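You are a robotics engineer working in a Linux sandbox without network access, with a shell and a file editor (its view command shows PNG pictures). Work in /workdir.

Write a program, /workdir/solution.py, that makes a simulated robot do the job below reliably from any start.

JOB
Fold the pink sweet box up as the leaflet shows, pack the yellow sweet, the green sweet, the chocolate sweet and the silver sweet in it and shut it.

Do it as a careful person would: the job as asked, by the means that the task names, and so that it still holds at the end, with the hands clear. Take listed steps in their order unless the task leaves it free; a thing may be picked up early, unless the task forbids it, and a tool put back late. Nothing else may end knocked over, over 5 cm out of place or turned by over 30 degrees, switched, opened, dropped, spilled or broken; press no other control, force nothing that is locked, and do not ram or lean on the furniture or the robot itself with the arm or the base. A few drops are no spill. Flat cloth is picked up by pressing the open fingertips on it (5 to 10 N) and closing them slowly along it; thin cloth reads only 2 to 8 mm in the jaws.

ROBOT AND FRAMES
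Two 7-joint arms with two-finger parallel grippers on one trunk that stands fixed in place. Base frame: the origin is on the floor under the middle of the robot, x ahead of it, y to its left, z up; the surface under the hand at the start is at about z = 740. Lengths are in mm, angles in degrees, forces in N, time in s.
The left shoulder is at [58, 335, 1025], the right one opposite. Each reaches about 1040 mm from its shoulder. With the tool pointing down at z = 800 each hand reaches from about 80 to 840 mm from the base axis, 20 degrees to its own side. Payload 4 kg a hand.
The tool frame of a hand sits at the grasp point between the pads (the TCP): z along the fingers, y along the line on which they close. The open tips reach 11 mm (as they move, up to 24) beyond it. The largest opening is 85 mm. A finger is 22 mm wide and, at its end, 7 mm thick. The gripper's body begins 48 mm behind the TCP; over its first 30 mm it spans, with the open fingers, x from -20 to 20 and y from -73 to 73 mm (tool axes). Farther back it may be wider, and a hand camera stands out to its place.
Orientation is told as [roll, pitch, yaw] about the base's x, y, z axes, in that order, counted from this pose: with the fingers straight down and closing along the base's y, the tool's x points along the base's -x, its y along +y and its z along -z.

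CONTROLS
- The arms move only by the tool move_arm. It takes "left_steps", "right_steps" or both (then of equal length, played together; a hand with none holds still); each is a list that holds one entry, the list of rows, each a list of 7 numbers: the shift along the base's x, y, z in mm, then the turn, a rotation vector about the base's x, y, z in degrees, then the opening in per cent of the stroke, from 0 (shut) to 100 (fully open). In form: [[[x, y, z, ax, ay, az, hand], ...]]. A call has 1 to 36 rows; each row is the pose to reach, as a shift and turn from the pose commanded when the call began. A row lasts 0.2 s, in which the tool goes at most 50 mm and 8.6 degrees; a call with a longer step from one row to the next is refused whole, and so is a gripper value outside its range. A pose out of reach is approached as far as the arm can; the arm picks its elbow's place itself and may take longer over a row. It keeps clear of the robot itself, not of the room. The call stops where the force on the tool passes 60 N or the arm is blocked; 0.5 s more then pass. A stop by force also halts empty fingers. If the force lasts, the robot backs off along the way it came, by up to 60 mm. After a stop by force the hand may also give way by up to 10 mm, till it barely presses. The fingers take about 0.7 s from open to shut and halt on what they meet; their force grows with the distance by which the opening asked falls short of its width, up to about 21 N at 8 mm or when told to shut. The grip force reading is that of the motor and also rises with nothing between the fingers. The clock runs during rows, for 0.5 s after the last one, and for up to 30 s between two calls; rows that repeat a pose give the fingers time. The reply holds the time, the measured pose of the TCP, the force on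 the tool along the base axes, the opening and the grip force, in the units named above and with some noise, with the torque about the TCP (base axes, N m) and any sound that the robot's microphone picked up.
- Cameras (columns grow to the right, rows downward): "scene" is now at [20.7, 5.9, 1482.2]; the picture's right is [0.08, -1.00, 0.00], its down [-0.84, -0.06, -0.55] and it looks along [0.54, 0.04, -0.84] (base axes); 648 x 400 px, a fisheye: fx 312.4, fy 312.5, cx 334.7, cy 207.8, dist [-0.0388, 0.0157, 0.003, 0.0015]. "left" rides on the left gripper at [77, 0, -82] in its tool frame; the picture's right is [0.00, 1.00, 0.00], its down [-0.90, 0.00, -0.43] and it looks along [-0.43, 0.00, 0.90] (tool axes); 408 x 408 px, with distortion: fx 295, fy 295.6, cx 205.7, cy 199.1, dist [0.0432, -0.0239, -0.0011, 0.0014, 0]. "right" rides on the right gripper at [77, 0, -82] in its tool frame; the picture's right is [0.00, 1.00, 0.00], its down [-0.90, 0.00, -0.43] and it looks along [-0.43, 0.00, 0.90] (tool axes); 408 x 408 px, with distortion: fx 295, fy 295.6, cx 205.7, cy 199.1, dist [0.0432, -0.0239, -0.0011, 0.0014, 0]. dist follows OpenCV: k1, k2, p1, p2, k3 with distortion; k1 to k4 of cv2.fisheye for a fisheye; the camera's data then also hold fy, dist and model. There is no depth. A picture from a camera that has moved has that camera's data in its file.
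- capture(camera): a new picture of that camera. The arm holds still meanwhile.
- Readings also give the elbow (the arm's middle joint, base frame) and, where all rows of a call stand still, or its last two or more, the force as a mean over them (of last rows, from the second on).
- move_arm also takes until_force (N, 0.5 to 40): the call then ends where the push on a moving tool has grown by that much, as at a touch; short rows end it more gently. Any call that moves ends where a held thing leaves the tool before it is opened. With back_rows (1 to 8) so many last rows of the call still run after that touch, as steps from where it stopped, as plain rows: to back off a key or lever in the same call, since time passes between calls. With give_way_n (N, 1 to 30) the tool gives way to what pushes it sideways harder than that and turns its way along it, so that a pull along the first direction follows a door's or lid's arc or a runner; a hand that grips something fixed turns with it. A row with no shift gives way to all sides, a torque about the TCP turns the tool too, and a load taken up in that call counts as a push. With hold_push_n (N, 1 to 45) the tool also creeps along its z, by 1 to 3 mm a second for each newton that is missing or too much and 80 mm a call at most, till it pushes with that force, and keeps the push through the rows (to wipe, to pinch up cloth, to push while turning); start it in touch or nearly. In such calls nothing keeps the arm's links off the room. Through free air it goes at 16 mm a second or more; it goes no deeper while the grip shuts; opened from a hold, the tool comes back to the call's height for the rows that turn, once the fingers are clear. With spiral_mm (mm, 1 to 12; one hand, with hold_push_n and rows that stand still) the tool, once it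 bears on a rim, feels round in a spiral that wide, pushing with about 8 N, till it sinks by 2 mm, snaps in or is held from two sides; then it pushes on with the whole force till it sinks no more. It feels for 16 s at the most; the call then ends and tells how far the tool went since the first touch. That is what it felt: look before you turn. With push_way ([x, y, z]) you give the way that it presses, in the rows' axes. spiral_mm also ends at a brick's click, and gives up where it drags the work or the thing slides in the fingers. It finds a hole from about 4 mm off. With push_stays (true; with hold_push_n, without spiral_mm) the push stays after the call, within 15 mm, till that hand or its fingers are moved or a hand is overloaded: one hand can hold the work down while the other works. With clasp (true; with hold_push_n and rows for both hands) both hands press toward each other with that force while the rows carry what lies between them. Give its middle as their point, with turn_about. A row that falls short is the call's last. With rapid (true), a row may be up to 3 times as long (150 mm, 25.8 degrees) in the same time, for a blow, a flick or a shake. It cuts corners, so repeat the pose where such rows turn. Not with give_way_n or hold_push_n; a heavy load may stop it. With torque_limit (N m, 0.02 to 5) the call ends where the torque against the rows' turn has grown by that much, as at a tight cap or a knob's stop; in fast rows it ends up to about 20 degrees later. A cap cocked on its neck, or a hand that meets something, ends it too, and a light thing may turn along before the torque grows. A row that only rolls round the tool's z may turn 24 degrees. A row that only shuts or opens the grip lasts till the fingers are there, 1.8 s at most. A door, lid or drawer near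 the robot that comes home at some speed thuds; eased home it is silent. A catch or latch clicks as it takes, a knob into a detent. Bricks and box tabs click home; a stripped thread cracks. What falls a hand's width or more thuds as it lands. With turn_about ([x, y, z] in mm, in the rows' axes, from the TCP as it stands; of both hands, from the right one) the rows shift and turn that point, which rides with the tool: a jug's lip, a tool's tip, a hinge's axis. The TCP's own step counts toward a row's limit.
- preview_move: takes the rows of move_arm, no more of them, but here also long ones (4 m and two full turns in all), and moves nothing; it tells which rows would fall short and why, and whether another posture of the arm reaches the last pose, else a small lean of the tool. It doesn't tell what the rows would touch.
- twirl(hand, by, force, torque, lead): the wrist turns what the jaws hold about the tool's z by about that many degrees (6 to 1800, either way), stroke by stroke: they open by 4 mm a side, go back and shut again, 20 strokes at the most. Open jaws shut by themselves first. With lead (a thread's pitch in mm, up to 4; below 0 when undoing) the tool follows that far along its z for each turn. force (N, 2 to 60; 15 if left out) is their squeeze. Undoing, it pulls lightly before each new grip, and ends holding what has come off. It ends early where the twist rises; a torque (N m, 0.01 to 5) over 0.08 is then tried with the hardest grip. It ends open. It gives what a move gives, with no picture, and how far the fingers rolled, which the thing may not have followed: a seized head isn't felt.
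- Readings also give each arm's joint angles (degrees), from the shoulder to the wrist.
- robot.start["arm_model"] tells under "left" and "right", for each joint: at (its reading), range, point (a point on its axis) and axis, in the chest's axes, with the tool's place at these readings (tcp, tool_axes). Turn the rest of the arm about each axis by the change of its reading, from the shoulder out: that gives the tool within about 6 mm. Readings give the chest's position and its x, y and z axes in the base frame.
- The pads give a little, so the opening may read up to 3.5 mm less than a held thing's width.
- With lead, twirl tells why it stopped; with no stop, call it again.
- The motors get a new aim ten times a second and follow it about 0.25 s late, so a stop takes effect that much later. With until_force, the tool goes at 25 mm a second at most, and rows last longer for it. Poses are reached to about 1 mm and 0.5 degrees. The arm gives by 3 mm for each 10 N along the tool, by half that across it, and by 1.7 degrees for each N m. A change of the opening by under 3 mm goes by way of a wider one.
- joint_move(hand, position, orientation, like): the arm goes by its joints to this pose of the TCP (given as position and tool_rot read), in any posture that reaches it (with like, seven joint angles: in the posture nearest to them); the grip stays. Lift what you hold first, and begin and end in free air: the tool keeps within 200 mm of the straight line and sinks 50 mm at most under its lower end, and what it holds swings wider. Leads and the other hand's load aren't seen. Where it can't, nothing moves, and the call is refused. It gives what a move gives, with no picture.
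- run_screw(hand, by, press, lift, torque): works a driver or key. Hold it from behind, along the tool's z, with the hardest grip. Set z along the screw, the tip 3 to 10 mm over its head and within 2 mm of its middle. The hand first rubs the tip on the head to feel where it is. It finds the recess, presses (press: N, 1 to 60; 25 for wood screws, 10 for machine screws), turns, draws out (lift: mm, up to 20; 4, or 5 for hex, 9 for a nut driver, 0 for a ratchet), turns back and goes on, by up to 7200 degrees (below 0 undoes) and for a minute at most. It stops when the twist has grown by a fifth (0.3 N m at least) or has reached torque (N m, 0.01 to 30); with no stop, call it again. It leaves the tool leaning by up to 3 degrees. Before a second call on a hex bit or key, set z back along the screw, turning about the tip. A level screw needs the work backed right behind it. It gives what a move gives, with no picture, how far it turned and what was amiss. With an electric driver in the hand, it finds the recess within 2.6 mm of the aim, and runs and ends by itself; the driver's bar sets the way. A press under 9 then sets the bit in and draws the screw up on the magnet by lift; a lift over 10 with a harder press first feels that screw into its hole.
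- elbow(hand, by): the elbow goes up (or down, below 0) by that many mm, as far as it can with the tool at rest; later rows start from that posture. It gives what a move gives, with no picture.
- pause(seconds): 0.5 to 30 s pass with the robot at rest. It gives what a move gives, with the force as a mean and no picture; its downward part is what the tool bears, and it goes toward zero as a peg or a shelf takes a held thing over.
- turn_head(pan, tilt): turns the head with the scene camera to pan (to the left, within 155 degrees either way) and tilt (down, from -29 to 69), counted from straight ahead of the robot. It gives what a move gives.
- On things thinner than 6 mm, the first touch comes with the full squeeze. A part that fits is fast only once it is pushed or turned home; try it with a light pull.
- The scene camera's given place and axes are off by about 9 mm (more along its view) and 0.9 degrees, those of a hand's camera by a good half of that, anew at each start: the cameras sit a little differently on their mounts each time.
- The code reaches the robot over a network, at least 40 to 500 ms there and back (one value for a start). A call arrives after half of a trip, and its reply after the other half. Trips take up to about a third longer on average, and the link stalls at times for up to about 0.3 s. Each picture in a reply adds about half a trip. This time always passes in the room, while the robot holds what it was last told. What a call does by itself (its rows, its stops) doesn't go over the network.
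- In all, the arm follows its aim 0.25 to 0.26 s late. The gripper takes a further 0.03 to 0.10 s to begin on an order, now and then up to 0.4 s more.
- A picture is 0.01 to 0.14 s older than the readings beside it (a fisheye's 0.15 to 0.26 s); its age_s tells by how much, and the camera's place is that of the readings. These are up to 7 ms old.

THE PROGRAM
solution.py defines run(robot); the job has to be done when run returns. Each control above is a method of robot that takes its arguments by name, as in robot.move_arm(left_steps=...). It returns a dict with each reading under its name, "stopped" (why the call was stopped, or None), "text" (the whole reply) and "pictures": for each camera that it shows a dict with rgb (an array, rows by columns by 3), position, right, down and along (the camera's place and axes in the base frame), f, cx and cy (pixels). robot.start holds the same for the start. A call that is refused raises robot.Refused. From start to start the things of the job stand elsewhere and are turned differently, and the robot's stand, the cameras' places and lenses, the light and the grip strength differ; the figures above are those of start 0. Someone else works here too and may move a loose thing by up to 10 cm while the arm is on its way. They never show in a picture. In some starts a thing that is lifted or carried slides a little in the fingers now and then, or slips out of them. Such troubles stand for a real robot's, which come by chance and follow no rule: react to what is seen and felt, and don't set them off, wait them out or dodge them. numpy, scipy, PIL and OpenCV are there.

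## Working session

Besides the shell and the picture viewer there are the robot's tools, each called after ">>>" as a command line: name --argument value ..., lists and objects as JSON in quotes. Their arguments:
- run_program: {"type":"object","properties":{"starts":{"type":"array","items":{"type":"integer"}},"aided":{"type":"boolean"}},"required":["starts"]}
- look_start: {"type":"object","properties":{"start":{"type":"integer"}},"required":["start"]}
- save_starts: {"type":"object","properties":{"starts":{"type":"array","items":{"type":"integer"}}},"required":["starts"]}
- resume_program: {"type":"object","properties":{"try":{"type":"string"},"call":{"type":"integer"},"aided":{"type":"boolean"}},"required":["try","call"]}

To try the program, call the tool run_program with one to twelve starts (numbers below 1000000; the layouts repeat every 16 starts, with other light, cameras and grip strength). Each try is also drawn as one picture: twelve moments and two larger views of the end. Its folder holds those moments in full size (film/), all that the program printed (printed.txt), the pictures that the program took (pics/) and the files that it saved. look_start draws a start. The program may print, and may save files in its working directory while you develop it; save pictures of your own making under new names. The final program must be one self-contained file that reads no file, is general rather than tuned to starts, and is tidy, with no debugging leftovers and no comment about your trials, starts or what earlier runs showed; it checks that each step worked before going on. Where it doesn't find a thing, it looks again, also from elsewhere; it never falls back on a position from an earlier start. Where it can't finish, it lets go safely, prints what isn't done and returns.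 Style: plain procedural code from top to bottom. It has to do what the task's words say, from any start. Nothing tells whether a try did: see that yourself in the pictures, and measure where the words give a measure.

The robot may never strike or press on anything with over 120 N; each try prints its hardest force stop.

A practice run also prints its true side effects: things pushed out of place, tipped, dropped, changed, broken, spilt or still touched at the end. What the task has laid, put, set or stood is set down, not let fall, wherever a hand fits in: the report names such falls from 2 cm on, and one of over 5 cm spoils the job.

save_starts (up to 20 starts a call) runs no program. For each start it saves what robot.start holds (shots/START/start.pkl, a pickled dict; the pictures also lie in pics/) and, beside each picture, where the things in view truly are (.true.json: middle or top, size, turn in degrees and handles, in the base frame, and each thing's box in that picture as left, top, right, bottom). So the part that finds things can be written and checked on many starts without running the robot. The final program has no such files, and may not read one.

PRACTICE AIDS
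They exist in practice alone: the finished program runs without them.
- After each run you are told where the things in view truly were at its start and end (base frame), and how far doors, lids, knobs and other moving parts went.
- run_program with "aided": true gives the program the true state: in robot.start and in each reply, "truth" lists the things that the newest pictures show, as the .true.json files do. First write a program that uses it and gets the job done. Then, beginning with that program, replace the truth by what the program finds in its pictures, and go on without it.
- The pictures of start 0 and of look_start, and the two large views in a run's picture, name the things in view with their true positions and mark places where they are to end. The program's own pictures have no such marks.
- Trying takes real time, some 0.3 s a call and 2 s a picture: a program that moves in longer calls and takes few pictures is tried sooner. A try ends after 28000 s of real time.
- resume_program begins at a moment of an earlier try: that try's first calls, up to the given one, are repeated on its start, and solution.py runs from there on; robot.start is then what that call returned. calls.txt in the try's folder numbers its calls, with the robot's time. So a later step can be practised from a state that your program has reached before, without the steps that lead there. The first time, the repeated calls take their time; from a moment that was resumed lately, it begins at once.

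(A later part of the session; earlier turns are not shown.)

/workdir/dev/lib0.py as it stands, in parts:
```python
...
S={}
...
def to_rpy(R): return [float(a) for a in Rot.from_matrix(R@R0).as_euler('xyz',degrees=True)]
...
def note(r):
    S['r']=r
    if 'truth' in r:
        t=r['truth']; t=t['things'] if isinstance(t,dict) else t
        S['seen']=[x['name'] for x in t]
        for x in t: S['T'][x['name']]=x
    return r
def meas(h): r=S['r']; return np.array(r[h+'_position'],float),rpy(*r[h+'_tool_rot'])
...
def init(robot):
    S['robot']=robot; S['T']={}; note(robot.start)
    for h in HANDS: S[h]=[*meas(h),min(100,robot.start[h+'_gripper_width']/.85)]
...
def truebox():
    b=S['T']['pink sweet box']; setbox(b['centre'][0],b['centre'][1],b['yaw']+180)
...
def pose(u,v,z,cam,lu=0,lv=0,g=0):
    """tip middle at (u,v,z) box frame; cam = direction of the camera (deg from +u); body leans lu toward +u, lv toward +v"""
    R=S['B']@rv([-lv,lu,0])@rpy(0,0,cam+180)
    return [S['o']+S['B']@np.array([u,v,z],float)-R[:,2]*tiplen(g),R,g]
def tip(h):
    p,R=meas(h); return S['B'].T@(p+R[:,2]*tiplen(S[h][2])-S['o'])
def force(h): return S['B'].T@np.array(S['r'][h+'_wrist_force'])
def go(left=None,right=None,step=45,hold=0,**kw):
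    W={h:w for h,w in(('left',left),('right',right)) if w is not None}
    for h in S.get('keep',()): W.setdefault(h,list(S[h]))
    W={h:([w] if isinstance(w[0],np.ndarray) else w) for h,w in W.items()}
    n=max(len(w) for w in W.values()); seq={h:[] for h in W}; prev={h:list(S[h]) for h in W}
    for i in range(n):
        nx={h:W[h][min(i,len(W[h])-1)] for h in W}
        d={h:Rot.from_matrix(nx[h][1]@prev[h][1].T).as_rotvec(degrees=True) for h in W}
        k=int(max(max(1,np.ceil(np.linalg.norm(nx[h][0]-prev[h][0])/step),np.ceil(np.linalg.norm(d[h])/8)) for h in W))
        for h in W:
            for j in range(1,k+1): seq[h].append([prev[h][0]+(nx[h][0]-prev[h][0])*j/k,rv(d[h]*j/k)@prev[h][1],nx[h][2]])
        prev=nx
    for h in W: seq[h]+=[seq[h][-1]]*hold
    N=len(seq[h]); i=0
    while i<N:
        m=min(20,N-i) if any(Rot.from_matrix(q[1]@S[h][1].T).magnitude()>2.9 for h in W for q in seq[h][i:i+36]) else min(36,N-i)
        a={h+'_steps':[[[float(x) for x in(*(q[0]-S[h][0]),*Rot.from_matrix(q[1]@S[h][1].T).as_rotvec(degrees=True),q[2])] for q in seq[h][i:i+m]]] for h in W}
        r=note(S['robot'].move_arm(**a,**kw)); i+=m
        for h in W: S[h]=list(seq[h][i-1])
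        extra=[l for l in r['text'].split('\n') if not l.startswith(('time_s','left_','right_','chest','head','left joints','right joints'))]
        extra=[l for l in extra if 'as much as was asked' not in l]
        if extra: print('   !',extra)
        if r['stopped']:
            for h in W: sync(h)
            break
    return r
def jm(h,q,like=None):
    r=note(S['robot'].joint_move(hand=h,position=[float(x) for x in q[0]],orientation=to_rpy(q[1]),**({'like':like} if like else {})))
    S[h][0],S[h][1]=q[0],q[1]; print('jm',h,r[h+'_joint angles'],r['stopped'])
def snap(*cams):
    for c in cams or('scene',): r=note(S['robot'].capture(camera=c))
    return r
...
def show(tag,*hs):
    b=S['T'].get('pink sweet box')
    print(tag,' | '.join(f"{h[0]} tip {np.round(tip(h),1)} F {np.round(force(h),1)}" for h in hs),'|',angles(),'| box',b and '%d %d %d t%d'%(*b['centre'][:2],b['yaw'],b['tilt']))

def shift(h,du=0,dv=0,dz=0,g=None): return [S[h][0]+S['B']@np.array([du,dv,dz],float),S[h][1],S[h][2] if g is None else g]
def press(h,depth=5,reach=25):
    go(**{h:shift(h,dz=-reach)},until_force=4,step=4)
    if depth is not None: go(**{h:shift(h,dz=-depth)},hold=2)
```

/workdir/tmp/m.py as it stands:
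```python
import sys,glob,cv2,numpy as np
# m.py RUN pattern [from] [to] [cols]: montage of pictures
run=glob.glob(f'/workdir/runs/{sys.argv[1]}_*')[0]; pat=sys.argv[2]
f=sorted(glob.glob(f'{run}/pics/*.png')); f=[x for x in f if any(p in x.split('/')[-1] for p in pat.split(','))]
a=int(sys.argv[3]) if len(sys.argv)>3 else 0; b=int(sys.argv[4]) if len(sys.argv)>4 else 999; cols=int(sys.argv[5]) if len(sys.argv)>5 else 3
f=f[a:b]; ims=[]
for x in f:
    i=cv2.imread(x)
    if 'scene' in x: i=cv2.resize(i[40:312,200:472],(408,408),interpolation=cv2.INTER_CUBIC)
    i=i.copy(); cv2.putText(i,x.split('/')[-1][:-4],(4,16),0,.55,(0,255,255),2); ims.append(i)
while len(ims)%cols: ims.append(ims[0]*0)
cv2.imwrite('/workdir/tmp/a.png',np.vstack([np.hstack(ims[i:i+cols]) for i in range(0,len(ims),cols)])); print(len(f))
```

>>> run_program --starts '[13]' --aided true

```text
start 13: the program ran to its end; ended at 59 s after 32 calls; force stops 0; side effects: sweet box is still touched; picture: runs/007_start13/film.png
truly, at the start (base frame, mm): pink sweet box middle [472.0, -126.0, 741.0], turned -178.0 degrees; yellow sweet middle [540.0, 282.0, 753.0], turned -133.0 degrees; pink sweet box inside top [472.0, -127.0, 743.0], turned -178.0 degrees; green sweet middle [490.0, 228.0, 753.0], turned -133.0 degrees; chocolate sweet middle [594.0, 232.0, 753.0], turned -133.0 degrees; silver sweet middle [544.0, 178.0, 752.0], turned -133.0 degrees; pink sweet box left side middle [589.0, -121.0, 741.0], turned to 0.0 degrees (shut 90.0, open 0.0); pink sweet box left front ear middle [585.0, -19.0, 741.0], turned to -0.0 degrees (shut 90.0, open 0.0); pink sweet box front wall middle [468.0, -24.0, 741.0], turned to -0.0 degrees (shut 90.0, open 0.0); sweets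 tray middle [542.0, 230.0, 746.0], turned -133.0 degrees; pink sweet box left back ear middle [593.0, -223.0, 741.0], turned to 0.0 degrees (shut 90.0, open 0.0); pink sweet box back wall middle [476.0, -228.0, 741.0], turned to -0.0 degrees (shut 90.0, open 0.0); pink sweet box wall top middle [467.0, 5.0, 741.0], turned to -0.0 degrees (shut 90.0, open 0.0); pink sweet box inner wall middle [466.0, 34.0, 741.0], turned to -0.0 degrees (shut 90.0, open 0.0); sweet box leaflet middle [797.0, -125.0, 873.0], turned -102.0 degrees; pink sweet box right side middle [355.0, -130.0, 741.0], turned to 0.0 degrees (shut 90.0, open 0.0)
truly, at the end (base frame, mm): pink sweet box middle [476.0, -127.0, 741.0], turned -178.0 degrees; yellow sweet middle [540.0, 282.0, 753.0], turned -133.0 degrees; pink sweet box inside top [476.0, -129.0, 743.0], turned -178.0 degrees; green sweet middle [490.0, 228.0, 753.0], turned -133.0 degrees; chocolate sweet middle [594.0, 232.0, 753.0], turned -133.0 degrees; silver sweet middle [544.0, 178.0, 752.0], turned -133.0 degrees; pink sweet box right side middle [358.0, -132.0, 741.0], turned to 0.0 degrees (shut 90.0, open 0.0); pink sweet box left side middle [593.0, -123.0, 741.0], turned to 0.0 degrees (shut 90.0, open 0.0); pink sweet box front wall middle [471.0, -25.0, 741.0], turned to 0.0 degrees (shut 90.0, open 0.0); pink sweet box left front ear middle [588.0, -20.0, 742.0], turned to 0.0 degrees (shut 90.0, open 0.0); pink sweet box wall top middle [470.0, 4.0, 742.0], turned to -0.0 degrees (shut 90.0, open 0.0); pink sweet box right front ear middle [354.0, -30.0, 742.0], turned to 0.0 degrees (shut 90.0, open 0.0); pink sweet box right back ear middle [363.0, -234.0, 742.0], turned to 0.1 degrees (shut 90.0, open 0.0);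 pink sweet box back wall middle [480.0, -230.0, 741.0], turned to 0.0 degrees (shut 90.0, open 0.0); pink sweet box inner wall middle [469.0, 32.0, 742.0], turned to -0.0 degrees (shut 90.0, open 0.0); pink sweet box right lid wing middle [377.0, -334.0, 742.0], turned to 0.0 degrees (shut 90.0, open 0.0)
truly, parts that move: pink sweet box left side turns from 90 (shut) to 0 (open) degrees: 0 at the start, 0 to 0 on the way, 0 at the end; pink sweet box left front ear turns from 90 (shut) to 0 (open) degrees: -0 at the start, -0 to -0 on the way, 0 at the end; pink sweet box front wall turns from 90 (shut) to 0 (open) degrees: -0 at the start, -0 to -0 on the way, 0 at the end; pink sweet box left back ear turns from 90 (shut) to 0 (open) degrees: 0 at the start, 0 to 0 on the way, 0 at the end; pink sweet box back wall turns from 90 (shut) to 0 (open) degrees: -0 at the start, -0 to -0 on the way, 0 at the end; pink sweet box wall top turns from 90 (shut) to 0 (open) degrees: -0 at the start, -0 to -0 on the way, -0 at the end; pink sweet box inner wall turns from 90 (shut) to 0 (open) degrees: -0 at the start, -0 to -0 on the way, -0 at the end; pink sweet box right side turns from 90 (shut) to 0 (open) degrees: 0 at the start, 0 to 0 on the way, 0 at the end
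jm left [7.5, 30.0, -28.5, 76.0, 14.4, 77.5, -127.9] None
table r tip [-161.5    0.9   -0.1] F [-0.3 -0.6  0.3] |  | box 472 -126 -178 t0
hold l tip [49.2 22.   4.1] F [-4.2  5.8 21.4] |  | box 472 -126 -178 t0
push r tip [-150.3    0.4   -0.1] F [-6.7 -0.7  1.3] | l tip [51.7 21.1  4.4] F [-1.   2.7 19.3] |  | box 475 -127 -178 t0
a20 r tip [-143.7    0.6   15.5] F [ 0.3 -0.4  0.6] | l tip [52.  21.   4.4] F [ 0.2  3.4 18.9] |  | box 475 -127 -178 t0
a40 r tip [-136.9   -0.8   28.7] F [-0.6 -0.5  0.2] | l tip [52.  21.   4.4] F [-0.8  2.4 19.6] |  | box 475 -127 -178 t0
rel r tip [-163.1   -0.9   29.8] F [ 0.5  0.3 -0.2] |  | box 475 -127 -178 t0
rel r tip [-163.6   -2.2    4.1] F [ 1.  -0.1 -0.4] |  | box 475 -127 -178 t0
u r tip [-149.    -0.3    4.9] F [-1.   0.  -0.1] |  | box 475 -127 -178 t0
u r tip [-140.3   -0.6   12.1] F [ 0.6 -0.5  0. ] |  | box 475 -127 -178 t0
u r tip [-129.8   -0.8   19.3] F [-0.2  0.4 -0.2] |  | box 475 -127 -178 t0
u r tip [-119.7   -0.9   24.4] F [-0.1  0.3 -0.3] |  | box 475 -127 -178 t0
u r tip [-110.8   -0.5   24.1] F [ 0.2  0.4 -0.5] |  | box 475 -127 -178 t0
u r tip [-102.1   -0.8   24.9] F [-0.2  0.   0.5] |  | box 475 -127 -178 t0
rel r tip [-169.7   -1.9   37. ] F [-0.2 -0.4  0.1] |  | box 475 -127 -178 t0
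rel r tip [-169.6   -1.8   37. ] F [-0.3  0.1 -0.3] |  | box 475 -127 -178 t0
over r tip [-89.1  -0.3  35.5] F [-0.5  0.3 -0.5] |  | box 475 -127 -178 t0
rel r tip [-150.4   -0.1   35.3] F [-0.8  0.2  0. ] | l tip [52.  20.8  4.4] F [-1.1  1.1 20. ] |  | box 475 -127 -178 t0
over r tip [-80.   -0.2  35.1] F [-0.4 -0.1 -0.4] |  | box 475 -127 -178 t0
rel r tip [-149.5   -1.6   35. ] F [-0.3 -0.3  0.5] | l tip [52.  20.8  4.4] F [-0.2  2.  19. ] |  | box 475 -127 -178 t0
over r tip [-69.9   0.8  34.3] F [ 0.8 -0.2  0.1] |  | box 475 -127 -178 t0
rel r tip [-150.7   -1.8   35.2] F [-0.2  0.5 -0.8] | l tip [52.  20.7  4.4] F [-0.5  3.  19.1] |  | box 476 -127 -178 t0
```

```bash
cd /workdir; cat > dev/e1.py <<'E'
def run(robot):
    init(robot); truebox()
    robot.turn_head(pan=-12,tilt=50)
    jm('left',pose(50,250,250,90),like=[-30,30,-20,90,10,70,-90])
    go(right=pose(-165,0,100,180),left=pose(50,20,100,90,10,10))
    go(left=pose(50,20,15,90,10,10),right=pose(-162,0,15,180))
    snap('scene')
    press('left',20); show('hold','left'); S['keep']=['left']
    ang=lambda:S['T']['pink sweet box right side']['now']
    for cam,w in((180,11),(90,7)):
      for tilt in (2,0,-2):
        for d in (2.5,5):
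            truebox()
            P=lambda u,z:pose(u-w,0,z+w*abs(np.sin(np.radians(tilt))),cam,tilt)
            go(right=P(-150,12)); go(right=P(-150,-1.5),hold=2)
            go(right=P(-142.6+d,-1),hold=3,step=3)
            print(cam,tilt,d,'at',np.round(tip('right')+[w,0,0],1),np.round(force('right'),1),np.round(to_rpy(S['B'].T@meas('right')[1]),1)[:2],ang(),end=' :')
            for z in (1.5,3,4.5,6,8):
                go(right=P(-142.6+d+z*z/100,z),hold=2); f=force('right')
                print(' [z%.1f a%.1f N%.1f T%.1f]'%(tip('right')[2],ang(),-f[0],-f[2]),end='')
                if z>4 and ang()<1: break
            go(right=P(-150,12)); print(' set',ang())
            if ang()>.3: go(right=P(-125,15)); go(right=P(-125,-2),hold=1); go(right=P(-125,15))
    S['keep']=[]
    go(left=pose(0,100,150,90))
    go(right=pose(0,0,200,180,0,-30))
    go(left=pose(0,45,185,90,0,40,100)); snap('left')
    go(right=pose(0,-5,200,90,0,-30)); snap('left')
    go(right=pose(0,-5,200,180,0,-30,40),hold=4); snap('left')
E
cat dev/lib0.py dev/e1.py > solution.py
```

```text
(no output)
```

>>> run_program --starts '[13]' --aided true

```text
start 13: the program ran to its end; ended at 186 s after 131 calls; force stops 1, the hardest at 60 N; side effects: none; picture: runs/008_start13/film.png
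truly, at the start (base frame, mm): pink sweet box middle [472.0, -126.0, 741.0], turned -178.0 degrees; yellow sweet middle [540.0, 282.0, 753.0], turned -133.0 degrees; pink sweet box inside top [472.0, -127.0, 743.0], turned -178.0 degrees; green sweet middle [490.0, 228.0, 753.0], turned -133.0 degrees; chocolate sweet middle [594.0, 232.0, 753.0], turned -133.0 degrees; silver sweet middle [544.0, 178.0, 752.0], turned -133.0 degrees; pink sweet box left side middle [589.0, -121.0, 741.0], turned to 0.0 degrees (shut 90.0, open 0.0); pink sweet box left front ear middle [585.0, -19.0, 741.0], turned to -0.0 degrees (shut 90.0, open 0.0); pink sweet box front wall middle [468.0, -24.0, 741.0], turned to -0.0 degrees (shut 90.0, open 0.0); sweets tray middle [542.0, 230.0, 746.0], turned -133.0 degrees; pink sweet box left back ear middle [593.0, -223.0, 741.0], turned to 0.0 degrees (shut 90.0, open 0.0); pink sweet box back wall middle [476.0, -228.0, 741.0], turned to -0.0 degrees (shut 90.0, open 0.0); pink sweet box wall top middle [467.0, 5.0, 741.0], turned to -0.0 degrees (shut 90.0, open 0.0); pink sweet box inner wall middle [466.0, 34.0, 741.0], turned to -0.0 degrees (shut 90.0, open 0.0); sweet box leaflet middle [797.0, -125.0, 873.0], turned -102.0 degrees; pink sweet box right side middle [355.0, -130.0, 741.0], turned to 0.0 degrees (shut 90.0, open 0.0)
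truly, at the end (base frame, mm): pink sweet box middle [487.0, -131.0, 741.0], turned -176.0 degrees; yellow sweet middle [540.0, 282.0, 753.0], turned -133.0 degrees; pink sweet box inside top [488.0, -132.0, 743.0], turned -176.0 degrees; green sweet middle [490.0, 228.0, 753.0], turned -133.0 degrees; chocolate sweet middle [594.0, 232.0, 753.0], turned -133.0 degrees; silver sweet middle [544.0, 178.0, 752.0], turned -133.0 degrees; pink sweet box front wall middle [480.0, -29.0, 742.0], turned to 0.0 degrees (shut 90.0, open 0.0); pink sweet box wall top middle [478.0, 0.0, 742.0], turned to -0.0 degrees (shut 90.0, open 0.0); pink sweet box inner wall middle [476.0, 28.0, 742.0], turned to -0.0 degrees (shut 90.0, open 0.0); pink sweet box right front ear middle [364.0, -37.0, 742.0], turned to 1.2 degrees (shut 90.0, open 0.0); pink sweet box right side middle [371.0, -139.0, 741.0], turned to -0.0 degrees (shut 90.0, open 0.0); pink sweet box left front ear middle [597.0, -20.0, 742.0], turned to 0.0 degrees (shut 90.0, open 0.0); pink sweet box left side middle [604.0, -123.0, 742.0], turned to 0.1 degrees (shut 90.0, open 0.0); pink sweet box back wall middle [495.0, -233.0, 741.0], turned to 0.0 degrees (shut 90.0, open 0.0); pink sweet box right back ear middle [378.0, -240.0, 742.0], turned to 1.1 degrees (shut 90.0, open 0.0); pink sweet box left back ear middle [611.0, -224.0, 742.0], turned to 0.0 degrees (shut 90.0, open 0.0)
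truly, parts that move: pink sweet box left side turns from 90 (shut) to 0 (open) degrees: 0 at the start, 0 to 0.1 on the way, 0.1 at the end; pink sweet box left front ear turns from 90 (shut) to 0 (open) degrees: -0 at the start, -0 to -0 on the way, 0 at the end; pink sweet box front wall turns from 90 (shut) to 0 (open) degrees: -0 at the start, -0 to -0 on the way, 0 at the end; pink sweet box left back ear turns from 90 (shut) to 0 (open) degrees: 0 at the start, 0 to 0 on the way, 0 at the end; pink sweet box back wall turns from 90 (shut) to 0 (open) degrees: -0 at the start, -0 to -0 on the way, 0 at the end; pink sweet box wall top turns from 90 (shut) to 0 (open) degrees: -0 at the start, -0 to -0 on the way, -0 at the end; pink sweet box inner wall turns from 90 (shut) to 0 (open) degrees: -0 at the start, -0 to -0 on the way, -0 at the end; pink sweet box right side turns from 90 (shut) to 0 (open) degrees: 0 at the start, -0.2 to 6.5 on the way, -0 at the end
5.2 N4.3 T0.9] set 0.7
180 -2 5 at [-142.1    1.2    0.1] [-7.9  0.  11.7] [-0.1 -1.7] -0.0 : [z0.2 a0.0 N7.2 T-3.8] [z0.2 a0.1 N7.5 T-0.2] [z1.2 a1.4 N6.2 T0.5] [z2.1 a2.1 N7.5 T-0.3] [z5.2 a5.5 N6.5 T2.0] set 0.4
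90 2 2.5 at [-141.5   -0.7    0. ] [-3.8  0.7  5.5] [-2.  -0.2] 0.0 : [z0.1 a0.1 N2.4 T-1.3] [z1.7 a1.5 N2.3 T1.1] [z3.0 a0.3 N-0.4 T0.2] set 0.3
90 2 5 at [-141.     0.7   -0.2] [-7.   0.1  7.2] [-2.3 -0.2] 0.2 : [z-0.1 a0.2 N5.2 T-1.9] [z0.1 a0.5 N4.7 T0.4] [z1.7 a2.1 N5.3 T-0.0] [z3.6 a4.2 N3.6 T1.4] [z5.3 a6.2 N5.0 T2.0] set 0.3
90 0 2.5 at [-141.6   -0.1   -0.4] [-6.5  2.   7.3] [-0.4 -0.1] 0.3 : [z-0.3 a0.3 N4.9 T-1.1] [z0.1 a0.7 N1.4 T1.2] [z2.2 a2.9 N4.0 T0.8] [z3.5 a4.2 N2.6 T1.1] [z5.5 a6.5 N3.9 T1.5] set 0.3
   ! ['stops so far: 1, the hardest at 60 N', 'stopped in row 3 (right hand): the force on the tool passed its limit at 60 N (the readings are from after the stop); the commanded pose is now the measured one']
   ! ['stops so far: 1, the hardest at 60 N']
90 0 5 at [-139.4   -0.1    0.2] [-4.6 -0.3  3.8] [-0.3 -0.2] -0.0 :   ! ['stops so far: 1, the hardest at 60 N']
 [z1.4 a-0.0 N-0.8 T-0.5]   ! ['stops so far: 1, the hardest at 60 N']
 [z2.4 a-0.0 N0.4 T0.8]   ! ['stops so far: 1, the hardest at 60 N']
 [z4.1 a-0.0 N0.2 T-0.6]   ! ['stops so far: 1, the hardest at 60 N']
 set -0.0
   ! ['stops so far: 1, the hardest at 60 N']
   ! ['stops so far: 1, the hardest at 60 N']
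   ! ['stops so far: 1, the hardest at 60 N']
90 -2 2.5 at [-140.5   -0.3   -0.1] [-5.9  1.7  7. ] [1.6 0.1] -0.0 :   ! ['stops so far: 1, the hardest at 60 N']
 [z0.7 a0.6 N1.6 T0.3]   ! ['stops so far: 1, the hardest at 60 N']
 [z2.8 a0.2 N-1.2 T-0.3]   ! ['stops so far: 1, the hardest at 60 N']
 [z3.7 a0.2 N-0.5 T0.1]   ! ['stops so far: 1, the hardest at 60 N']
 set 0.2
   ! ['stops so far: 1, the hardest at 60 N']
   ! ['stops so far: 1, the hardest at 60 N']
   ! ['stops so far: 1, the hardest at 60 N']
90 -2 5 at [-140.4    0.6   -0.1] [-7.4 -0.5  8.4] [ 1.4 -0.1] -0.0 :   ! ['stops so far: 1, the hardest at 60 N']
 [z1.9 a-0.0 N2.1 T-2.5]   ! ['stops so far: 1, the hardest at 60 N']
 [z2.7 a-0.0 N0.0 T0.9]   ! ['stops so far: 1, the hardest at 60 N']
 [z4.5 a-0.0 N0.7 T0.7]   ! ['stops so far: 1, the hardest at 60 N']
 set -0.0
   ! ['stops so far: 1, the hardest at 60 N']
   ! ['stops so far: 1, the hardest at 60 N']
   ! ['stops so far: 1, the hardest at 60 N']
   ! ['stops so far: 1, the hardest at 60 N']
   ! ['stops so far: 1, the hardest at 60 N']
```

```bash
cd /workdir; sed -i "s/if 'as much as was asked' not in l/if 'as much as was asked' not in l and 'stops so far' not in l/" dev/lib0.py; head -8 runs/008_start13/printed.txt;  python3 tmp/m.py 008 left 1 9; sed -n 1,4p runs/008_start13/calls.txt
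```

```text
jm left [7.3, 30.2, -28.7, 75.9, 14.4, 77.6, -127.7] None
hold l tip [51.6 19.6  4.1] F [-6.7  6.6 27.1] |  | box 474 -127 -178 t0
180 2 2.5 at [-142.2    1.5    0.1] [-5.4  1.2  8.8] [-0.1  1.7] -0.0 : [z0.2 a0.0 N4.4 T-4.0] [z0.5 a0.4 N3.3 T1.0] [z2.3 a2.4 N2.1 T1.1] [z4.3 a2.5 N2.9 T0.2] [z5.1 a3.2 N3.3 T1.1] set 1.0
180 2 5 at [-142.2    1.8    0.4] [-8.3  1.1  9.5] [-0.1  2.1] -0.0 : [z0.4 a0.0 N5.7 T-4.6] [z0.6 a0.2 N7.2 T-0.0] [z1.8 a1.6 N5.4 T0.2] [z2.4 a2.3 N5.3 T0.6] [z4.5 a4.9 N5.7 T1.5] set 1.1
180 0 2.5 at [-142.6    1.1   -0.4] [-3.8 -0.6  7.4] [-0.1  0.1] -0.0 : [z-0.3 a0.0 N3.6 T-1.4] [z0.1 a0.5 N4.2 T-0.9] [z2.4 a2.8 N3.3 T0.9] [z3.2 a3.6 N3.6 T0.7] [z4.8 a5.4 N3.8 T1.2] set 0.7
180 0 5 at [-142.6   -0.1    0. ] [-8.7 -0.1 10.3] [-0.   0.3] -0.0 : [z0.0 a-0.0 N8.1 T-5.4] [z0.0 a0.0 N7.5 T-3.2] [z0.6 a0.7 N7.1 T0.4] set 1.2
180 -2 2.5 at [-142.6    0.6    0.1] [-5.5 -0.   7.9] [-0.1 -1.9] -0.0 : [z0.1 a0.0 N5.5 T-2.5] [z0.1 a0.1 N5.1 T1.3] [z2.1 a2.2 N3.9 T1.5] [z3.3 a3.4 N4.6 T0.3] [z4.8 a5.2 N4.3 T0.9] set 0.7
180 -2 5 at [-142.1    1.2    0.1] [-7.9  0.  11.7] [-0.1 -1.7] -0.0 : [z0.2 a0.0 N7.2 T-3.8] [z0.2 a0.1 N7.5 T-0.2] [z1.2 a1.4 N6.2 T0.5] [z2.1 a2.1 N7.5 T-0.3] [z5.2 a5.5 N6.5 T2.0] set 0.4
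3
1 1.3 s turn_head
2 5.2 s joint_move
3 8.2 s move_arm
4 10.1 s move_arm
```

View /workdir/tmp/a.png

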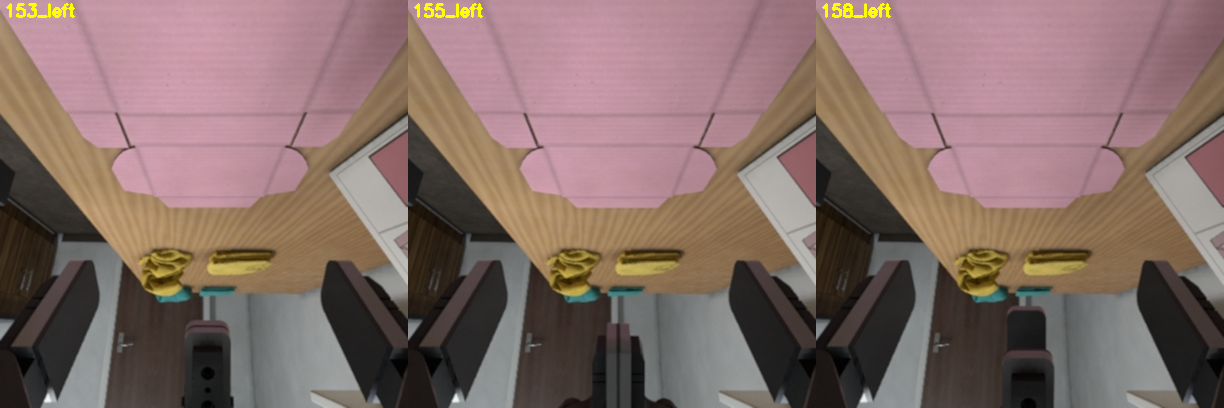

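```bash
cd /workdir; cat > dev/e1.py <<'E'
def run(robot):
    init(robot); truebox()
    robot.turn_head(pan=-12,tilt=50)
    jm('left',pose(50,250,250,90),like=[-30,30,-20,90,10,70,-90])
    go(right=pose(-165,0,100,180),left=pose(50,20,100,90,10,10))
    go(left=pose(50,20,15,90,10,10),right=pose(-162,0,15,180))
    snap('scene')
    press('left',20); show('hold','left'); S['keep']=['left']
    ang=lambda:S['T']['pink sweet box right side']['now']
    truebox()
    P=lambda u,z:pose(u-11,0,z,180)
    go(right=P(-150,-1),hold=2,step=3)
    go(right=P(-142.6+5,-1),hold=3,step=3)
    r=46.
    for a in (4,7,10,13,16,20,24,28,32,36,40):
        t=np.radians(a)
        go(right=P(-91.5-r*np.cos(t),r*np.sin(t)),hold=4); f=force('right'); t=np.radians(ang()); p=tip('right')
        print(' [u%.1f z%.1f a%.1f N%.1f T%.1f]'%(p[0]+11,p[2],ang(),-f[0]*np.cos(t)+f[2]*np.sin(t),-f[2]*np.cos(t)-f[0]*np.sin(t)))
    go(right=P(-155,25)); print(' set',ang())
    if ang()<5: return
    go(right=P(-155,2),step=5)
    for u in(-140,-130,-120,-110,-100,-91.5,-80,-70,-60):
        z=min(30,(u+145)*.6)
        go(right=P(u,z),hold=6,step=8); f=force('right'); a=ang()
        print(u,'a',a,np.round(f,1),end=' ')
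        go(right=P(-150,z),hold=2,step=20); print('set',ang())
    note(robot.pause(seconds=20)); show('rel','right')
    snap('right','scene')
E
cat dev/lib0.py dev/e1.py > solution.py
```

```text
(no output)
```

>>> run_program --starts '[13]' --aided true

```text
start 13: the program ran to its end; ended at 38 s after 21 calls; force stops 0; side effects: sweet box is still touched; picture: runs/009_start13/film.png
truly, at the start (base frame, mm): pink sweet box middle [472.0, -126.0, 741.0], turned -178.0 degrees; yellow sweet middle [540.0, 282.0, 753.0], turned -133.0 degrees; pink sweet box inside top [472.0, -127.0, 743.0], turned -178.0 degrees; green sweet middle [490.0, 228.0, 753.0], turned -133.0 degrees; chocolate sweet middle [594.0, 232.0, 753.0], turned -133.0 degrees; silver sweet middle [544.0, 178.0, 752.0], turned -133.0 degrees; pink sweet box left side middle [589.0, -121.0, 741.0], turned to 0.0 degrees (shut 90.0, open 0.0); pink sweet box left front ear middle [585.0, -19.0, 741.0], turned to -0.0 degrees (shut 90.0, open 0.0); pink sweet box front wall middle [468.0, -24.0, 741.0], turned to -0.0 degrees (shut 90.0, open 0.0); sweets tray middle [542.0, 230.0, 746.0], turned -133.0 degrees; pink sweet box left back ear middle [593.0, -223.0, 741.0], turned to 0.0 degrees (shut 90.0, open 0.0); pink sweet box back wall middle [476.0, -228.0, 741.0], turned to -0.0 degrees (shut 90.0, open 0.0); pink sweet box wall top middle [467.0, 5.0, 741.0], turned to -0.0 degrees (shut 90.0, open 0.0); pink sweet box inner wall middle [466.0, 34.0, 741.0], turned to -0.0 degrees (shut 90.0, open 0.0); sweet box leaflet middle [797.0, -125.0, 873.0], turned -102.0 degrees; pink sweet box right side middle [355.0, -130.0, 741.0], turned to 0.0 degrees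 (shut 90.0, open 0.0)
truly, at the end (base frame, mm): pink sweet box middle [477.0, -128.0, 741.0], turned -178.0 degrees; yellow sweet middle [540.0, 282.0, 753.0], turned -133.0 degrees; pink sweet box inside top [477.0, -130.0, 743.0], turned -178.0 degrees; green sweet middle [490.0, 228.0, 753.0], turned -133.0 degrees; chocolate sweet middle [594.0, 232.0, 753.0], turned -133.0 degrees; silver sweet middle [544.0, 178.0, 752.0], turned -133.0 degrees; pink sweet box right side middle [360.0, -133.0, 742.0], turned to 0.1 degrees (shut 90.0, open 0.0); pink sweet box left side middle [594.0, -124.0, 742.0], turned to 0.1 degrees (shut 90.0, open 0.0); pink sweet box front wall middle [473.0, -26.0, 741.0], turned to 0.0 degrees (shut 90.0, open 0.0); pink sweet box left front ear middle [590.0, -21.0, 742.0], turned to 0.0 degrees (shut 90.0, open 0.0); pink sweet box right front ear middle [356.0, -30.0, 742.0], turned to 0.0 degrees (shut 90.0, open 0.0); pink sweet box wall top middle [471.0, 3.0, 742.0], turned to -0.0 degrees (shut 90.0, open 0.0); pink sweet box right back ear middle [364.0, -235.0, 742.0], turned to 0.1 degrees (shut 90.0, open 0.0); pink sweet box back wall middle [481.0, -230.0, 741.0], turned to 0.0 degrees (shut 90.0, open 0.0); pink sweet box inner wall middle [470.0, 31.0, 742.0], turned to -0.0 degrees (shut 90.0, open 0.0); pink sweet box right lid wing middle [378.0, -335.0, 742.0], turned to 0.0 degrees (shut 90.0, open 0.0)
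truly, parts that move: pink sweet box left side turns from 90 (shut) to 0 (open) degrees: 0 at the start, 0 to 0.1 on the way, 0.1 at the end; pink sweet box left front ear turns from 90 (shut) to 0 (open) degrees: -0 at the start, -0 to -0 on the way, 0 at the end; pink sweet box front wall turns from 90 (shut) to 0 (open) degrees: -0 at the start, -0 to -0 on the way, 0 at the end; pink sweet box left back ear turns from 90 (shut) to 0 (open) degrees: 0 at the start, 0 to 0 on the way, 0 at the end; pink sweet box back wall turns from 90 (shut) to 0 (open) degrees: -0 at the start, -0 to -0 on the way, 0 at the end; pink sweet box wall top turns from 90 (shut) to 0 (open) degrees: -0 at the start, -0 to -0 on the way, -0 at the end; pink sweet box inner wall turns from 90 (shut) to 0 (open) degrees: -0 at the start, -0 to -0 on the way, -0 at the end; pink sweet box right side turns from 90 (shut) to 0 (open) degrees: 0 at the start, 0 to 7.3 on the way, 0.1 at the end
jm left [7.3, 30.0, -28.6, 76.0, 14.3, 77.4, -127.7] None
hold l tip [51.8 19.7  4.3] F [-7.3  5.9 26. ] |  | box 474 -127 -178 t0
 [u-140.4 z0.9 a1.0 N4.7 T0.3]
 [u-140.0 z2.6 a3.0 N4.7 T1.9]
 [u-140.0 z4.1 a4.7 N5.3 T1.5]
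 [u-139.5 z7.6 a7.3 N3.1 T0.6]
 [u-136.2 z11.0 a0.1 N0.0 T0.6]
 [u-134.6 z13.7 a0.1 N0.5 T0.3]
 [u-133.2 z16.7 a0.1 N-0.4 T-0.0]
 [u-132.1 z20.4 a0.1 N-0.3 T0.1]
 [u-130.4 z23.0 a0.1 N-0.1 T-0.1]
 [u-128.5 z25.3 a0.1 N0.1 T0.7]
 [u-126.9 z28.6 a0.1 N0.7 T0.5]
 set 0.1
```

```bash
cd /workdir
cat >> dev/lib0.py <<'E'
def clamp(h,n=25,bias=(0,0)):
    S['keep']=[]
    go(**{h:shift(h,dz=-25)},until_force=4,step=4)
    go(**{h:shift(h,dz=-4)},hold=2)
    for i in range(4):
        f=force(h); e=f-[bias[0],bias[1],n]
        if np.abs(e).max()<2.5: break
        go(**{h:shift(h,e[0]*.4,e[1]*.4,np.clip(e[2]*.5,-7,7))},hold=3,step=4)
    S['keep']=[h]
E
cat > dev/e1.py <<'E'
def run(robot):
    init(robot); truebox()
    robot.turn_head(pan=-12,tilt=50)
    jm('left',pose(50,250,250,90),like=[-30,30,-20,90,10,70,-90])
    go(right=pose(-165,0,100,180),left=pose(50,20,100,90,10,10))
    go(left=pose(50,20,15,90,10,10),right=pose(-162,0,15,180))
    snap('scene')
    clamp('left',30); show('hold','left')
    ang=lambda:S['T']['pink sweet box right side']['now']
    truebox()
    P=lambda u,z:pose(u-11,0,z,180)
    go(right=P(-150,-1),hold=2,step=3)
    go(right=P(-142.6+7,-1),hold=3,step=3); show('push','right','left')
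    r=43.
    for a in (7,10,13,16,20,24,28,32,36,40):
        t=np.radians(a)
        go(right=P(-91.5-r*np.cos(t),r*np.sin(t)),hold=4); f=force('right'); t=np.radians(ang()); p=tip('right')
        print(' [u%.1f z%.1f a%.1f N%.1f T%.1f]'%(p[0]+11,p[2],ang(),-f[0]*np.cos(t)+f[2]*np.sin(t),-f[2]*np.cos(t)-f[0]*np.sin(t)))
    go(right=P(-155,25)); print(' set',ang())
    if ang()<5: return
    go(right=P(-155,2),step=5)
    for u in(-140,-130,-120,-110,-100,-91.5,-80,-70,-60):
        z=min(30,(u+145)*.6)
        go(right=P(u,z),hold=6,step=8); f=force('right'); a=ang()
        print(u,'a',a,np.round(f,1),end=' ')
        go(right=P(-150,z),hold=2,step=20); print('set',ang())
    note(robot.pause(seconds=20)); show('rel','right')
    snap('right','scene')
E
cat dev/lib0.py dev/e1.py > solution.py
```

```text
(no output)
```

>>> run_program --starts '[13]' --aided true

```text
start 13: the program ran to its end; ended at 112 s after 46 calls; force stops 0; side effects: sweet box is still touched; picture: runs/010_start13/film.png
truly, at the start (base frame, mm): pink sweet box middle [472.0, -126.0, 741.0], turned -178.0 degrees; yellow sweet middle [540.0, 282.0, 753.0], turned -133.0 degrees; pink sweet box inside top [472.0, -127.0, 743.0], turned -178.0 degrees; green sweet middle [490.0, 228.0, 753.0], turned -133.0 degrees; chocolate sweet middle [594.0, 232.0, 753.0], turned -133.0 degrees; silver sweet middle [544.0, 178.0, 752.0], turned -133.0 degrees; pink sweet box left side middle [589.0, -121.0, 741.0], turned to 0.0 degrees (shut 90.0, open 0.0); pink sweet box left front ear middle [585.0, -19.0, 741.0], turned to -0.0 degrees (shut 90.0, open 0.0); pink sweet box front wall middle [468.0, -24.0, 741.0], turned to -0.0 degrees (shut 90.0, open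 0.0); sweets tray middle [542.0, 230.0, 746.0], turned -133.0 degrees; pink sweet box left back ear middle [593.0, -223.0, 741.0], turned to 0.0 degrees (shut 90.0, open 0.0); pink sweet box back wall middle [476.0, -228.0, 741.0], turned to -0.0 degrees (shut 90.0, open 0.0); pink sweet box wall top middle [467.0, 5.0, 741.0], turned to -0.0 degrees (shut 90.0, open 0.0); pink sweet box inner wall middle [466.0, 34.0, 741.0], turned to -0.0 degrees (shut 90.0, open 0.0); sweet box leaflet middle [797.0, -125.0, 873.0], turned -102.0 degrees; pink sweet box right side middle [355.0, -130.0, 741.0], turned to 0.0 degrees (shut 90.0, open 0.0)
truly, at the end (base frame, mm): pink sweet box middle [482.0, -127.0, 741.0], turned -176.0 degrees; yellow sweet middle [540.0, 282.0, 753.0], turned -133.0 degrees; pink sweet box inside top [482.0, -129.0, 743.0], turned -176.0 degrees; green sweet middle [490.0, 228.0, 753.0], turned -133.0 degrees; chocolate sweet middle [594.0, 232.0, 753.0], turned -133.0 degrees; silver sweet middle [544.0, 178.0, 752.0], turned -133.0 degrees; pink sweet box right side middle [365.0, -136.0, 747.0], turned to 11.5 degrees (shut 90.0, open 0.0); pink sweet box left side middle [599.0, -119.0, 742.0], turned to 0.1 degrees (shut 90.0, open 0.0); pink sweet box front wall middle [475.0, -25.0, 742.0], turned to 0.1 degrees (shut 90.0, open 0.0); pink sweet box left front ear middle [591.0, -17.0, 742.0], turned to 0.0 degrees (shut 90.0, open 0.0); pink sweet box right front ear middle [358.0, -33.0, 747.0], turned to 0.0 degrees (shut 90.0, open 0.0); pink sweet box wall top middle [473.0, 3.0, 742.0], turned to -0.0 degrees (shut 90.0, open 0.0); pink sweet box right back ear middle [373.0, -237.0, 747.0], turned to 0.0 degrees (shut 90.0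, open 0.0); pink sweet box back wall middle [489.0, -229.0, 742.0], turned to 0.2 degrees (shut 90.0, open 0.0); pink sweet box inner wall middle [471.0, 32.0, 742.0], turned to -0.0 degrees (shut 90.0, open 0.0); pink sweet box right lid wing middle [390.0, -337.0, 742.0], turned to -0.0 degrees (shut 90.0, open 0.0)
truly, parts that move: pink sweet box left side turns from 90 (shut) to 0 (open) degrees: 0 at the start, 0 to 0.1 on the way, 0.1 at the end; pink sweet box left front ear turns from 90 (shut) to 0 (open) degrees: -0 at the start, -0 to -0 on the way, 0 at the end; pink sweet box front wall turns from 90 (shut) to 0 (open) degrees: -0 at the start, -0 to 0.1 on the way, 0.1 at the end; pink sweet box left back ear turns from 90 (shut) to 0 (open) degrees: 0 at the start, 0 to 0.1 on the way, 0.1 at the end; pink sweet box back wall turns from 90 (shut) to 0 (open) degrees: -0 at the start, -0 to 0.2 on the way, 0.2 at the end; pink sweet box wall top turns from 90 (shut) to 0 (open) degrees: -0 at the start, -0 to -0 on the way, -0 at the end; pink sweet box inner wall turns from 90 (shut) to 0 (open) degrees: -0 at the start, -0 to -0 on the way, -0 at the end; pink sweet box right side turns from 90 (shut) to 0 (open) degrees: 0 at the start, 0 to 29.3 on the way, 11.5 at the end
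jm left [7.0, 30.1, -29.0, 76.2, 14.4, 77.2, -127.9] None
hold l tip [51.6 21.3  4.4] F [-1.5  2.7 28.8] |  | box 473 -126 -178 t0
push r tip [-153.2    0.4    0.1] F [-10.    1.8   8.7] | l tip [50.7 21.3  4.5] F [-2.   1.9 27.7] |  | box 473 -126 -178 t0
 [u-140.9 z1.2 a1.5 N8.6 T0.7]
 [u-140.7 z4.0 a4.6 N7.8 T2.6]
 [u-140.4 z6.3 a7.1 N5.9 T1.8]
 [u-140.1 z7.1 a8.0 N8.5 T1.7]
 [u-139.4 z10.3 a11.7 N9.8 T4.1]
 [u-138.2 z14.2 a15.9 N9.0 T4.4]
 [u-137.3 z16.7 a18.2 N10.5 T4.3]
 [u-136.4 z18.9 a20.8 N9.6 T3.6]
 [u-135.0 z22.3 a24.8 N11.0 T2.9]
 [u-133.1 z25.9 a29.3 N11.7 T4.2]
 set 9.4
-140 a 9.4 [-0.2  0.1 -0.5] set 9.4
-130 a 10.8 [-11.2  -0.2   0.8] set 10.8
-120 a 13.7 [-16.5  -3.1   4.1] set 11.5
-110 a 11.5 [ 0.3 -0.   0.6] set 11.5
-100 a 11.5 [ 0.7  0.4 -0.2] set 11.5
-91.5 a 11.5 [-0.8 -0.4 -0.5] set 11.5
-80 a 11.5 [-0.5 -0.1 -0.5] set 11.5
-70 a 11.5 [-0.5 -0.7 -0.1] set 11.5
-60 a 11.5 [ 0.2  0.3 -0.8] set 11.5
rel r tip [-163.3   -0.5   29.1] F [-0.1  0.   0.1] | rs=12 | box 482 -127 -176 t0
```

```bash
cd /workdir; cat > dev/e1.py <<'E'
def run(robot):
    init(robot); truebox()
    robot.turn_head(pan=-12,tilt=50)
    jm('left',pose(50,250,250,90),like=[-30,30,-20,90,10,70,-90])
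    go(right=pose(-165,0,100,180),left=pose(60,20,100,90,20,15))
    go(left=pose(60,20,15,90,20,15),right=pose(-162,0,15,180))
    snap('scene')
    clamp('left',30); show('hold','left')
    ang=lambda:S['T']['pink sweet box right side']['now']
    truebox()
    P=lambda u,z:pose(u-11,0,z,180)
    A=lambda r,a,dz=0:P(-91.5-r*np.cos(np.radians(a)),r*np.sin(np.radians(a))+dz)
    go(right=P(-150,-1),hold=2,step=3)
    go(right=P(-142.6+7,-1),hold=2,step=3); show('push','right','left')
    go(right=[A(43,a) for a in range(4,50,4)],hold=2); show('arc','right')
    go(right=P(-155,25)); print(' set',ang())
    if ang()<5: return
    for top in (60,80,90,105,120,135,150):
        a0=ang()
        def Q(a): return P(-91.5-49*np.cos(np.radians(a)),max(1,49*np.sin(np.radians(a))-10)) if a<=90 else A(40,a)
        q=Q(a0); q[0]=q[0]-S['B'][:,0]*8
        go(right=q,step=10)
        go(right=[Q(a) for a in np.arange(a0,top,6)]+[Q(top)],hold=5); f=force('right'); a=ang()
        print(top,'a',a,np.round(f,1),np.round(tip('right'),1),end=' ')
        if top==150: snap('right','scene')
        go(right=[Q(a) for a in np.arange(top,max(a0,top-60)-1,-10)]); go(right=shift('right',-15),hold=2); print('set',ang())
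    for i in range(2): note(robot.pause(seconds=20)); show('rel','right')
    snap('right','scene')
E
cat dev/lib0.py dev/e1.py > solution.py
```

```text
(no output)
```

>>> run_program --starts '[13]' --aided true

```text
start 13: the program ran to its end; ended at 133 s after 49 calls; force stops 0; side effects: sweet box is still touched; picture: runs/011_start13/film.png
truly, at the start (base frame, mm): pink sweet box middle [472.0, -126.0, 741.0], turned -178.0 degrees; yellow sweet middle [540.0, 282.0, 753.0], turned -133.0 degrees; pink sweet box inside top [472.0, -127.0, 743.0], turned -178.0 degrees; green sweet middle [490.0, 228.0, 753.0], turned -133.0 degrees; chocolate sweet middle [594.0, 232.0, 753.0], turned -133.0 degrees; silver sweet middle [544.0, 178.0, 752.0], turned -133.0 degrees; pink sweet box left side middle [589.0, -121.0, 741.0], turned to 0.0 degrees (shut 90.0, open 0.0); pink sweet box left front ear middle [585.0, -19.0, 741.0], turned to -0.0 degrees (shut 90.0, open 0.0); pink sweet box front wall middle [468.0, -24.0, 741.0], turned to -0.0 degrees (shut 90.0, open 0.0); sweets tray middle [542.0, 230.0, 746.0], turned -133.0 degrees; pink sweet box left back ear middle [593.0, -223.0, 741.0], turned to 0.0 degrees (shut 90.0, open 0.0); pink sweet box back wall middle [476.0, -228.0, 741.0], turned to -0.0 degrees (shut 90.0, open 0.0); pink sweet box wall top middle [467.0, 5.0, 741.0], turned to -0.0 degrees (shut 90.0, open 0.0); pink sweet box inner wall middle [466.0, 34.0, 741.0], turned to -0.0 degrees (shut 90.0, open 0.0); sweet box leaflet middle [797.0, -125.0, 873.0], turned -102.0 degrees; pink sweet box right side middle [355.0, -130.0, 741.0], turned to 0.0 degrees (shut 90.0, open 0.0)
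truly, at the end (base frame, mm): pink sweet box middle [476.0, -127.0, 741.0], turned -177.0 degrees; yellow sweet middle [540.0, 282.0, 753.0], turned -133.0 degrees; pink sweet box inside top [476.0, -128.0, 743.0], turned -177.0 degrees; green sweet middle [490.0, 228.0, 753.0], turned -133.0 degrees; chocolate sweet middle [594.0, 232.0, 753.0], turned -133.0 degrees; silver sweet middle [544.0, 178.0, 752.0], turned -133.0 degrees; pink sweet box right side middle [381.0, -131.0, 767.0], turned to 82.3 degrees (shut 90.0, open 0.0); pink sweet box left side middle [593.0, -121.0, 742.0], turned to 0.1 degrees (shut 90.0, open 0.0); pink sweet box left front ear middle [588.0, -19.0, 742.0], turned to 0.0 degrees (shut 90.0, open 0.0); pink sweet box front wall middle [471.0, -24.0, 742.0], turned to 0.0 degrees (shut 90.0, open 0.0); pink sweet box right front ear middle [371.0, -29.0, 766.0], turned to -10.2 degrees (shut 90.0, open 0.0); pink sweet box right back ear middle [381.0, -232.0, 766.0], turned to -10.1 degrees (shut 90.0, open 0.0); pink sweet box wall top middle [470.0, 4.0, 742.0], turned to -0.0 degrees (shut 90.0, open 0.0); pink sweet box back wall middle [481.0, -229.0, 741.0], turned to 0.1 degrees (shut 90.0, open 0.0); pink sweet box inner wall middle [469.0, 33.0, 742.0], turned to -0.0 degrees (shut 90.0, open 0.0); pink sweet box right lid wing middle [379.0, -334.0, 742.0], turned to -0.0 degrees (shut 90.0, open 0.0)
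truly, parts that move: pink sweet box left side turns from 90 (shut) to 0 (open) degrees: 0 at the start, 0 to 0.1 on the way, 0.1 at the end; pink sweet box left front ear turns from 90 (shut) to 0 (open) degrees: -0 at the start, -0 to -0 on the way, 0 at the end; pink sweet box front wall turns from 90 (shut) to 0 (open) degrees: -0 at the start, -0 to -0 on the way, 0 at the end; pink sweet box left back ear turns from 90 (shut) to 0 (open) degrees: 0 at the start, 0 to 0.1 on the way, 0.1 at the end; pink sweet box back wall turns from 90 (shut) to 0 (open) degrees: -0 at the start, -0 to 0.1 on the way, 0.1 at the end; pink sweet box wall top turns from 90 (shut) to 0 (open) degrees: -0 at the start, -0 to -0 on the way, -0 at the end; pink sweet box inner wall turns from 90 (shut) to 0 (open) degrees: -0 at the start, -0 to -0 on the way, -0 at the end; pink sweet box right side turns from 90 (shut) to 0 (open) degrees: 0 at the start, 0 to 146.3 on the way, 82.3 at the end
jm left [7.0, 30.1, -29.0, 76.2, 14.4, 77.2, -127.9] None
hold l tip [60.9 20.5  5.3] F [-2.   1.8 27.5] |  | box 473 -126 -178 t0
push r tip [-153.2    0.    -0.4] F [-9.7  0.9 10.4] | l tip [60.  20.5  5.3] F [-0.4  1.8 27.3] |  | box 473 -126 -178 t0
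arc r tip [-141.1   -1.1   30. ] F [-16.5  -2.6   6.2] | rs=35 | box 476 -127 -177 t0
 set 12.2
60 a 53.6 [-6.5 -1.5  2.9] [-130.6    0.5   31.5] set 25.9
80 a 76.3 [-3.3 -0.3 -0.7] [-112.5    0.2   36.1] set 39.2
90 a 86.1 [-2.2 -0.4  0.8] [-104.2    0.2   37.3] set 45.1
105 a 102.6 [-3.  -0.2  1.7] [-92.8  -0.   37.6] set 53.6
120 a 118.2 [-3.3  0.2  1.8] [-83.3   0.4  34.1] set 63.3
135 a 134.1 [-1.8  0.3  1.7] [-75.1   0.5  28.3] set 72.8
150 a 146.0 [-7.8  0.7 10.9] [-69.9   1.   22.4] set 82.4
rel r tip [-118.3    0.    37.2] F [-0.2  0.6 -0.1] | rs=82 rfe=-10 rbe=-10 | box 476 -127 -177 t0
rel r tip [-118.3    0.    37.2] F [ 0.7  0.3 -1. ] | rs=82 rfe=-10 rbe=-10 | box 476 -127 -177 t0
```

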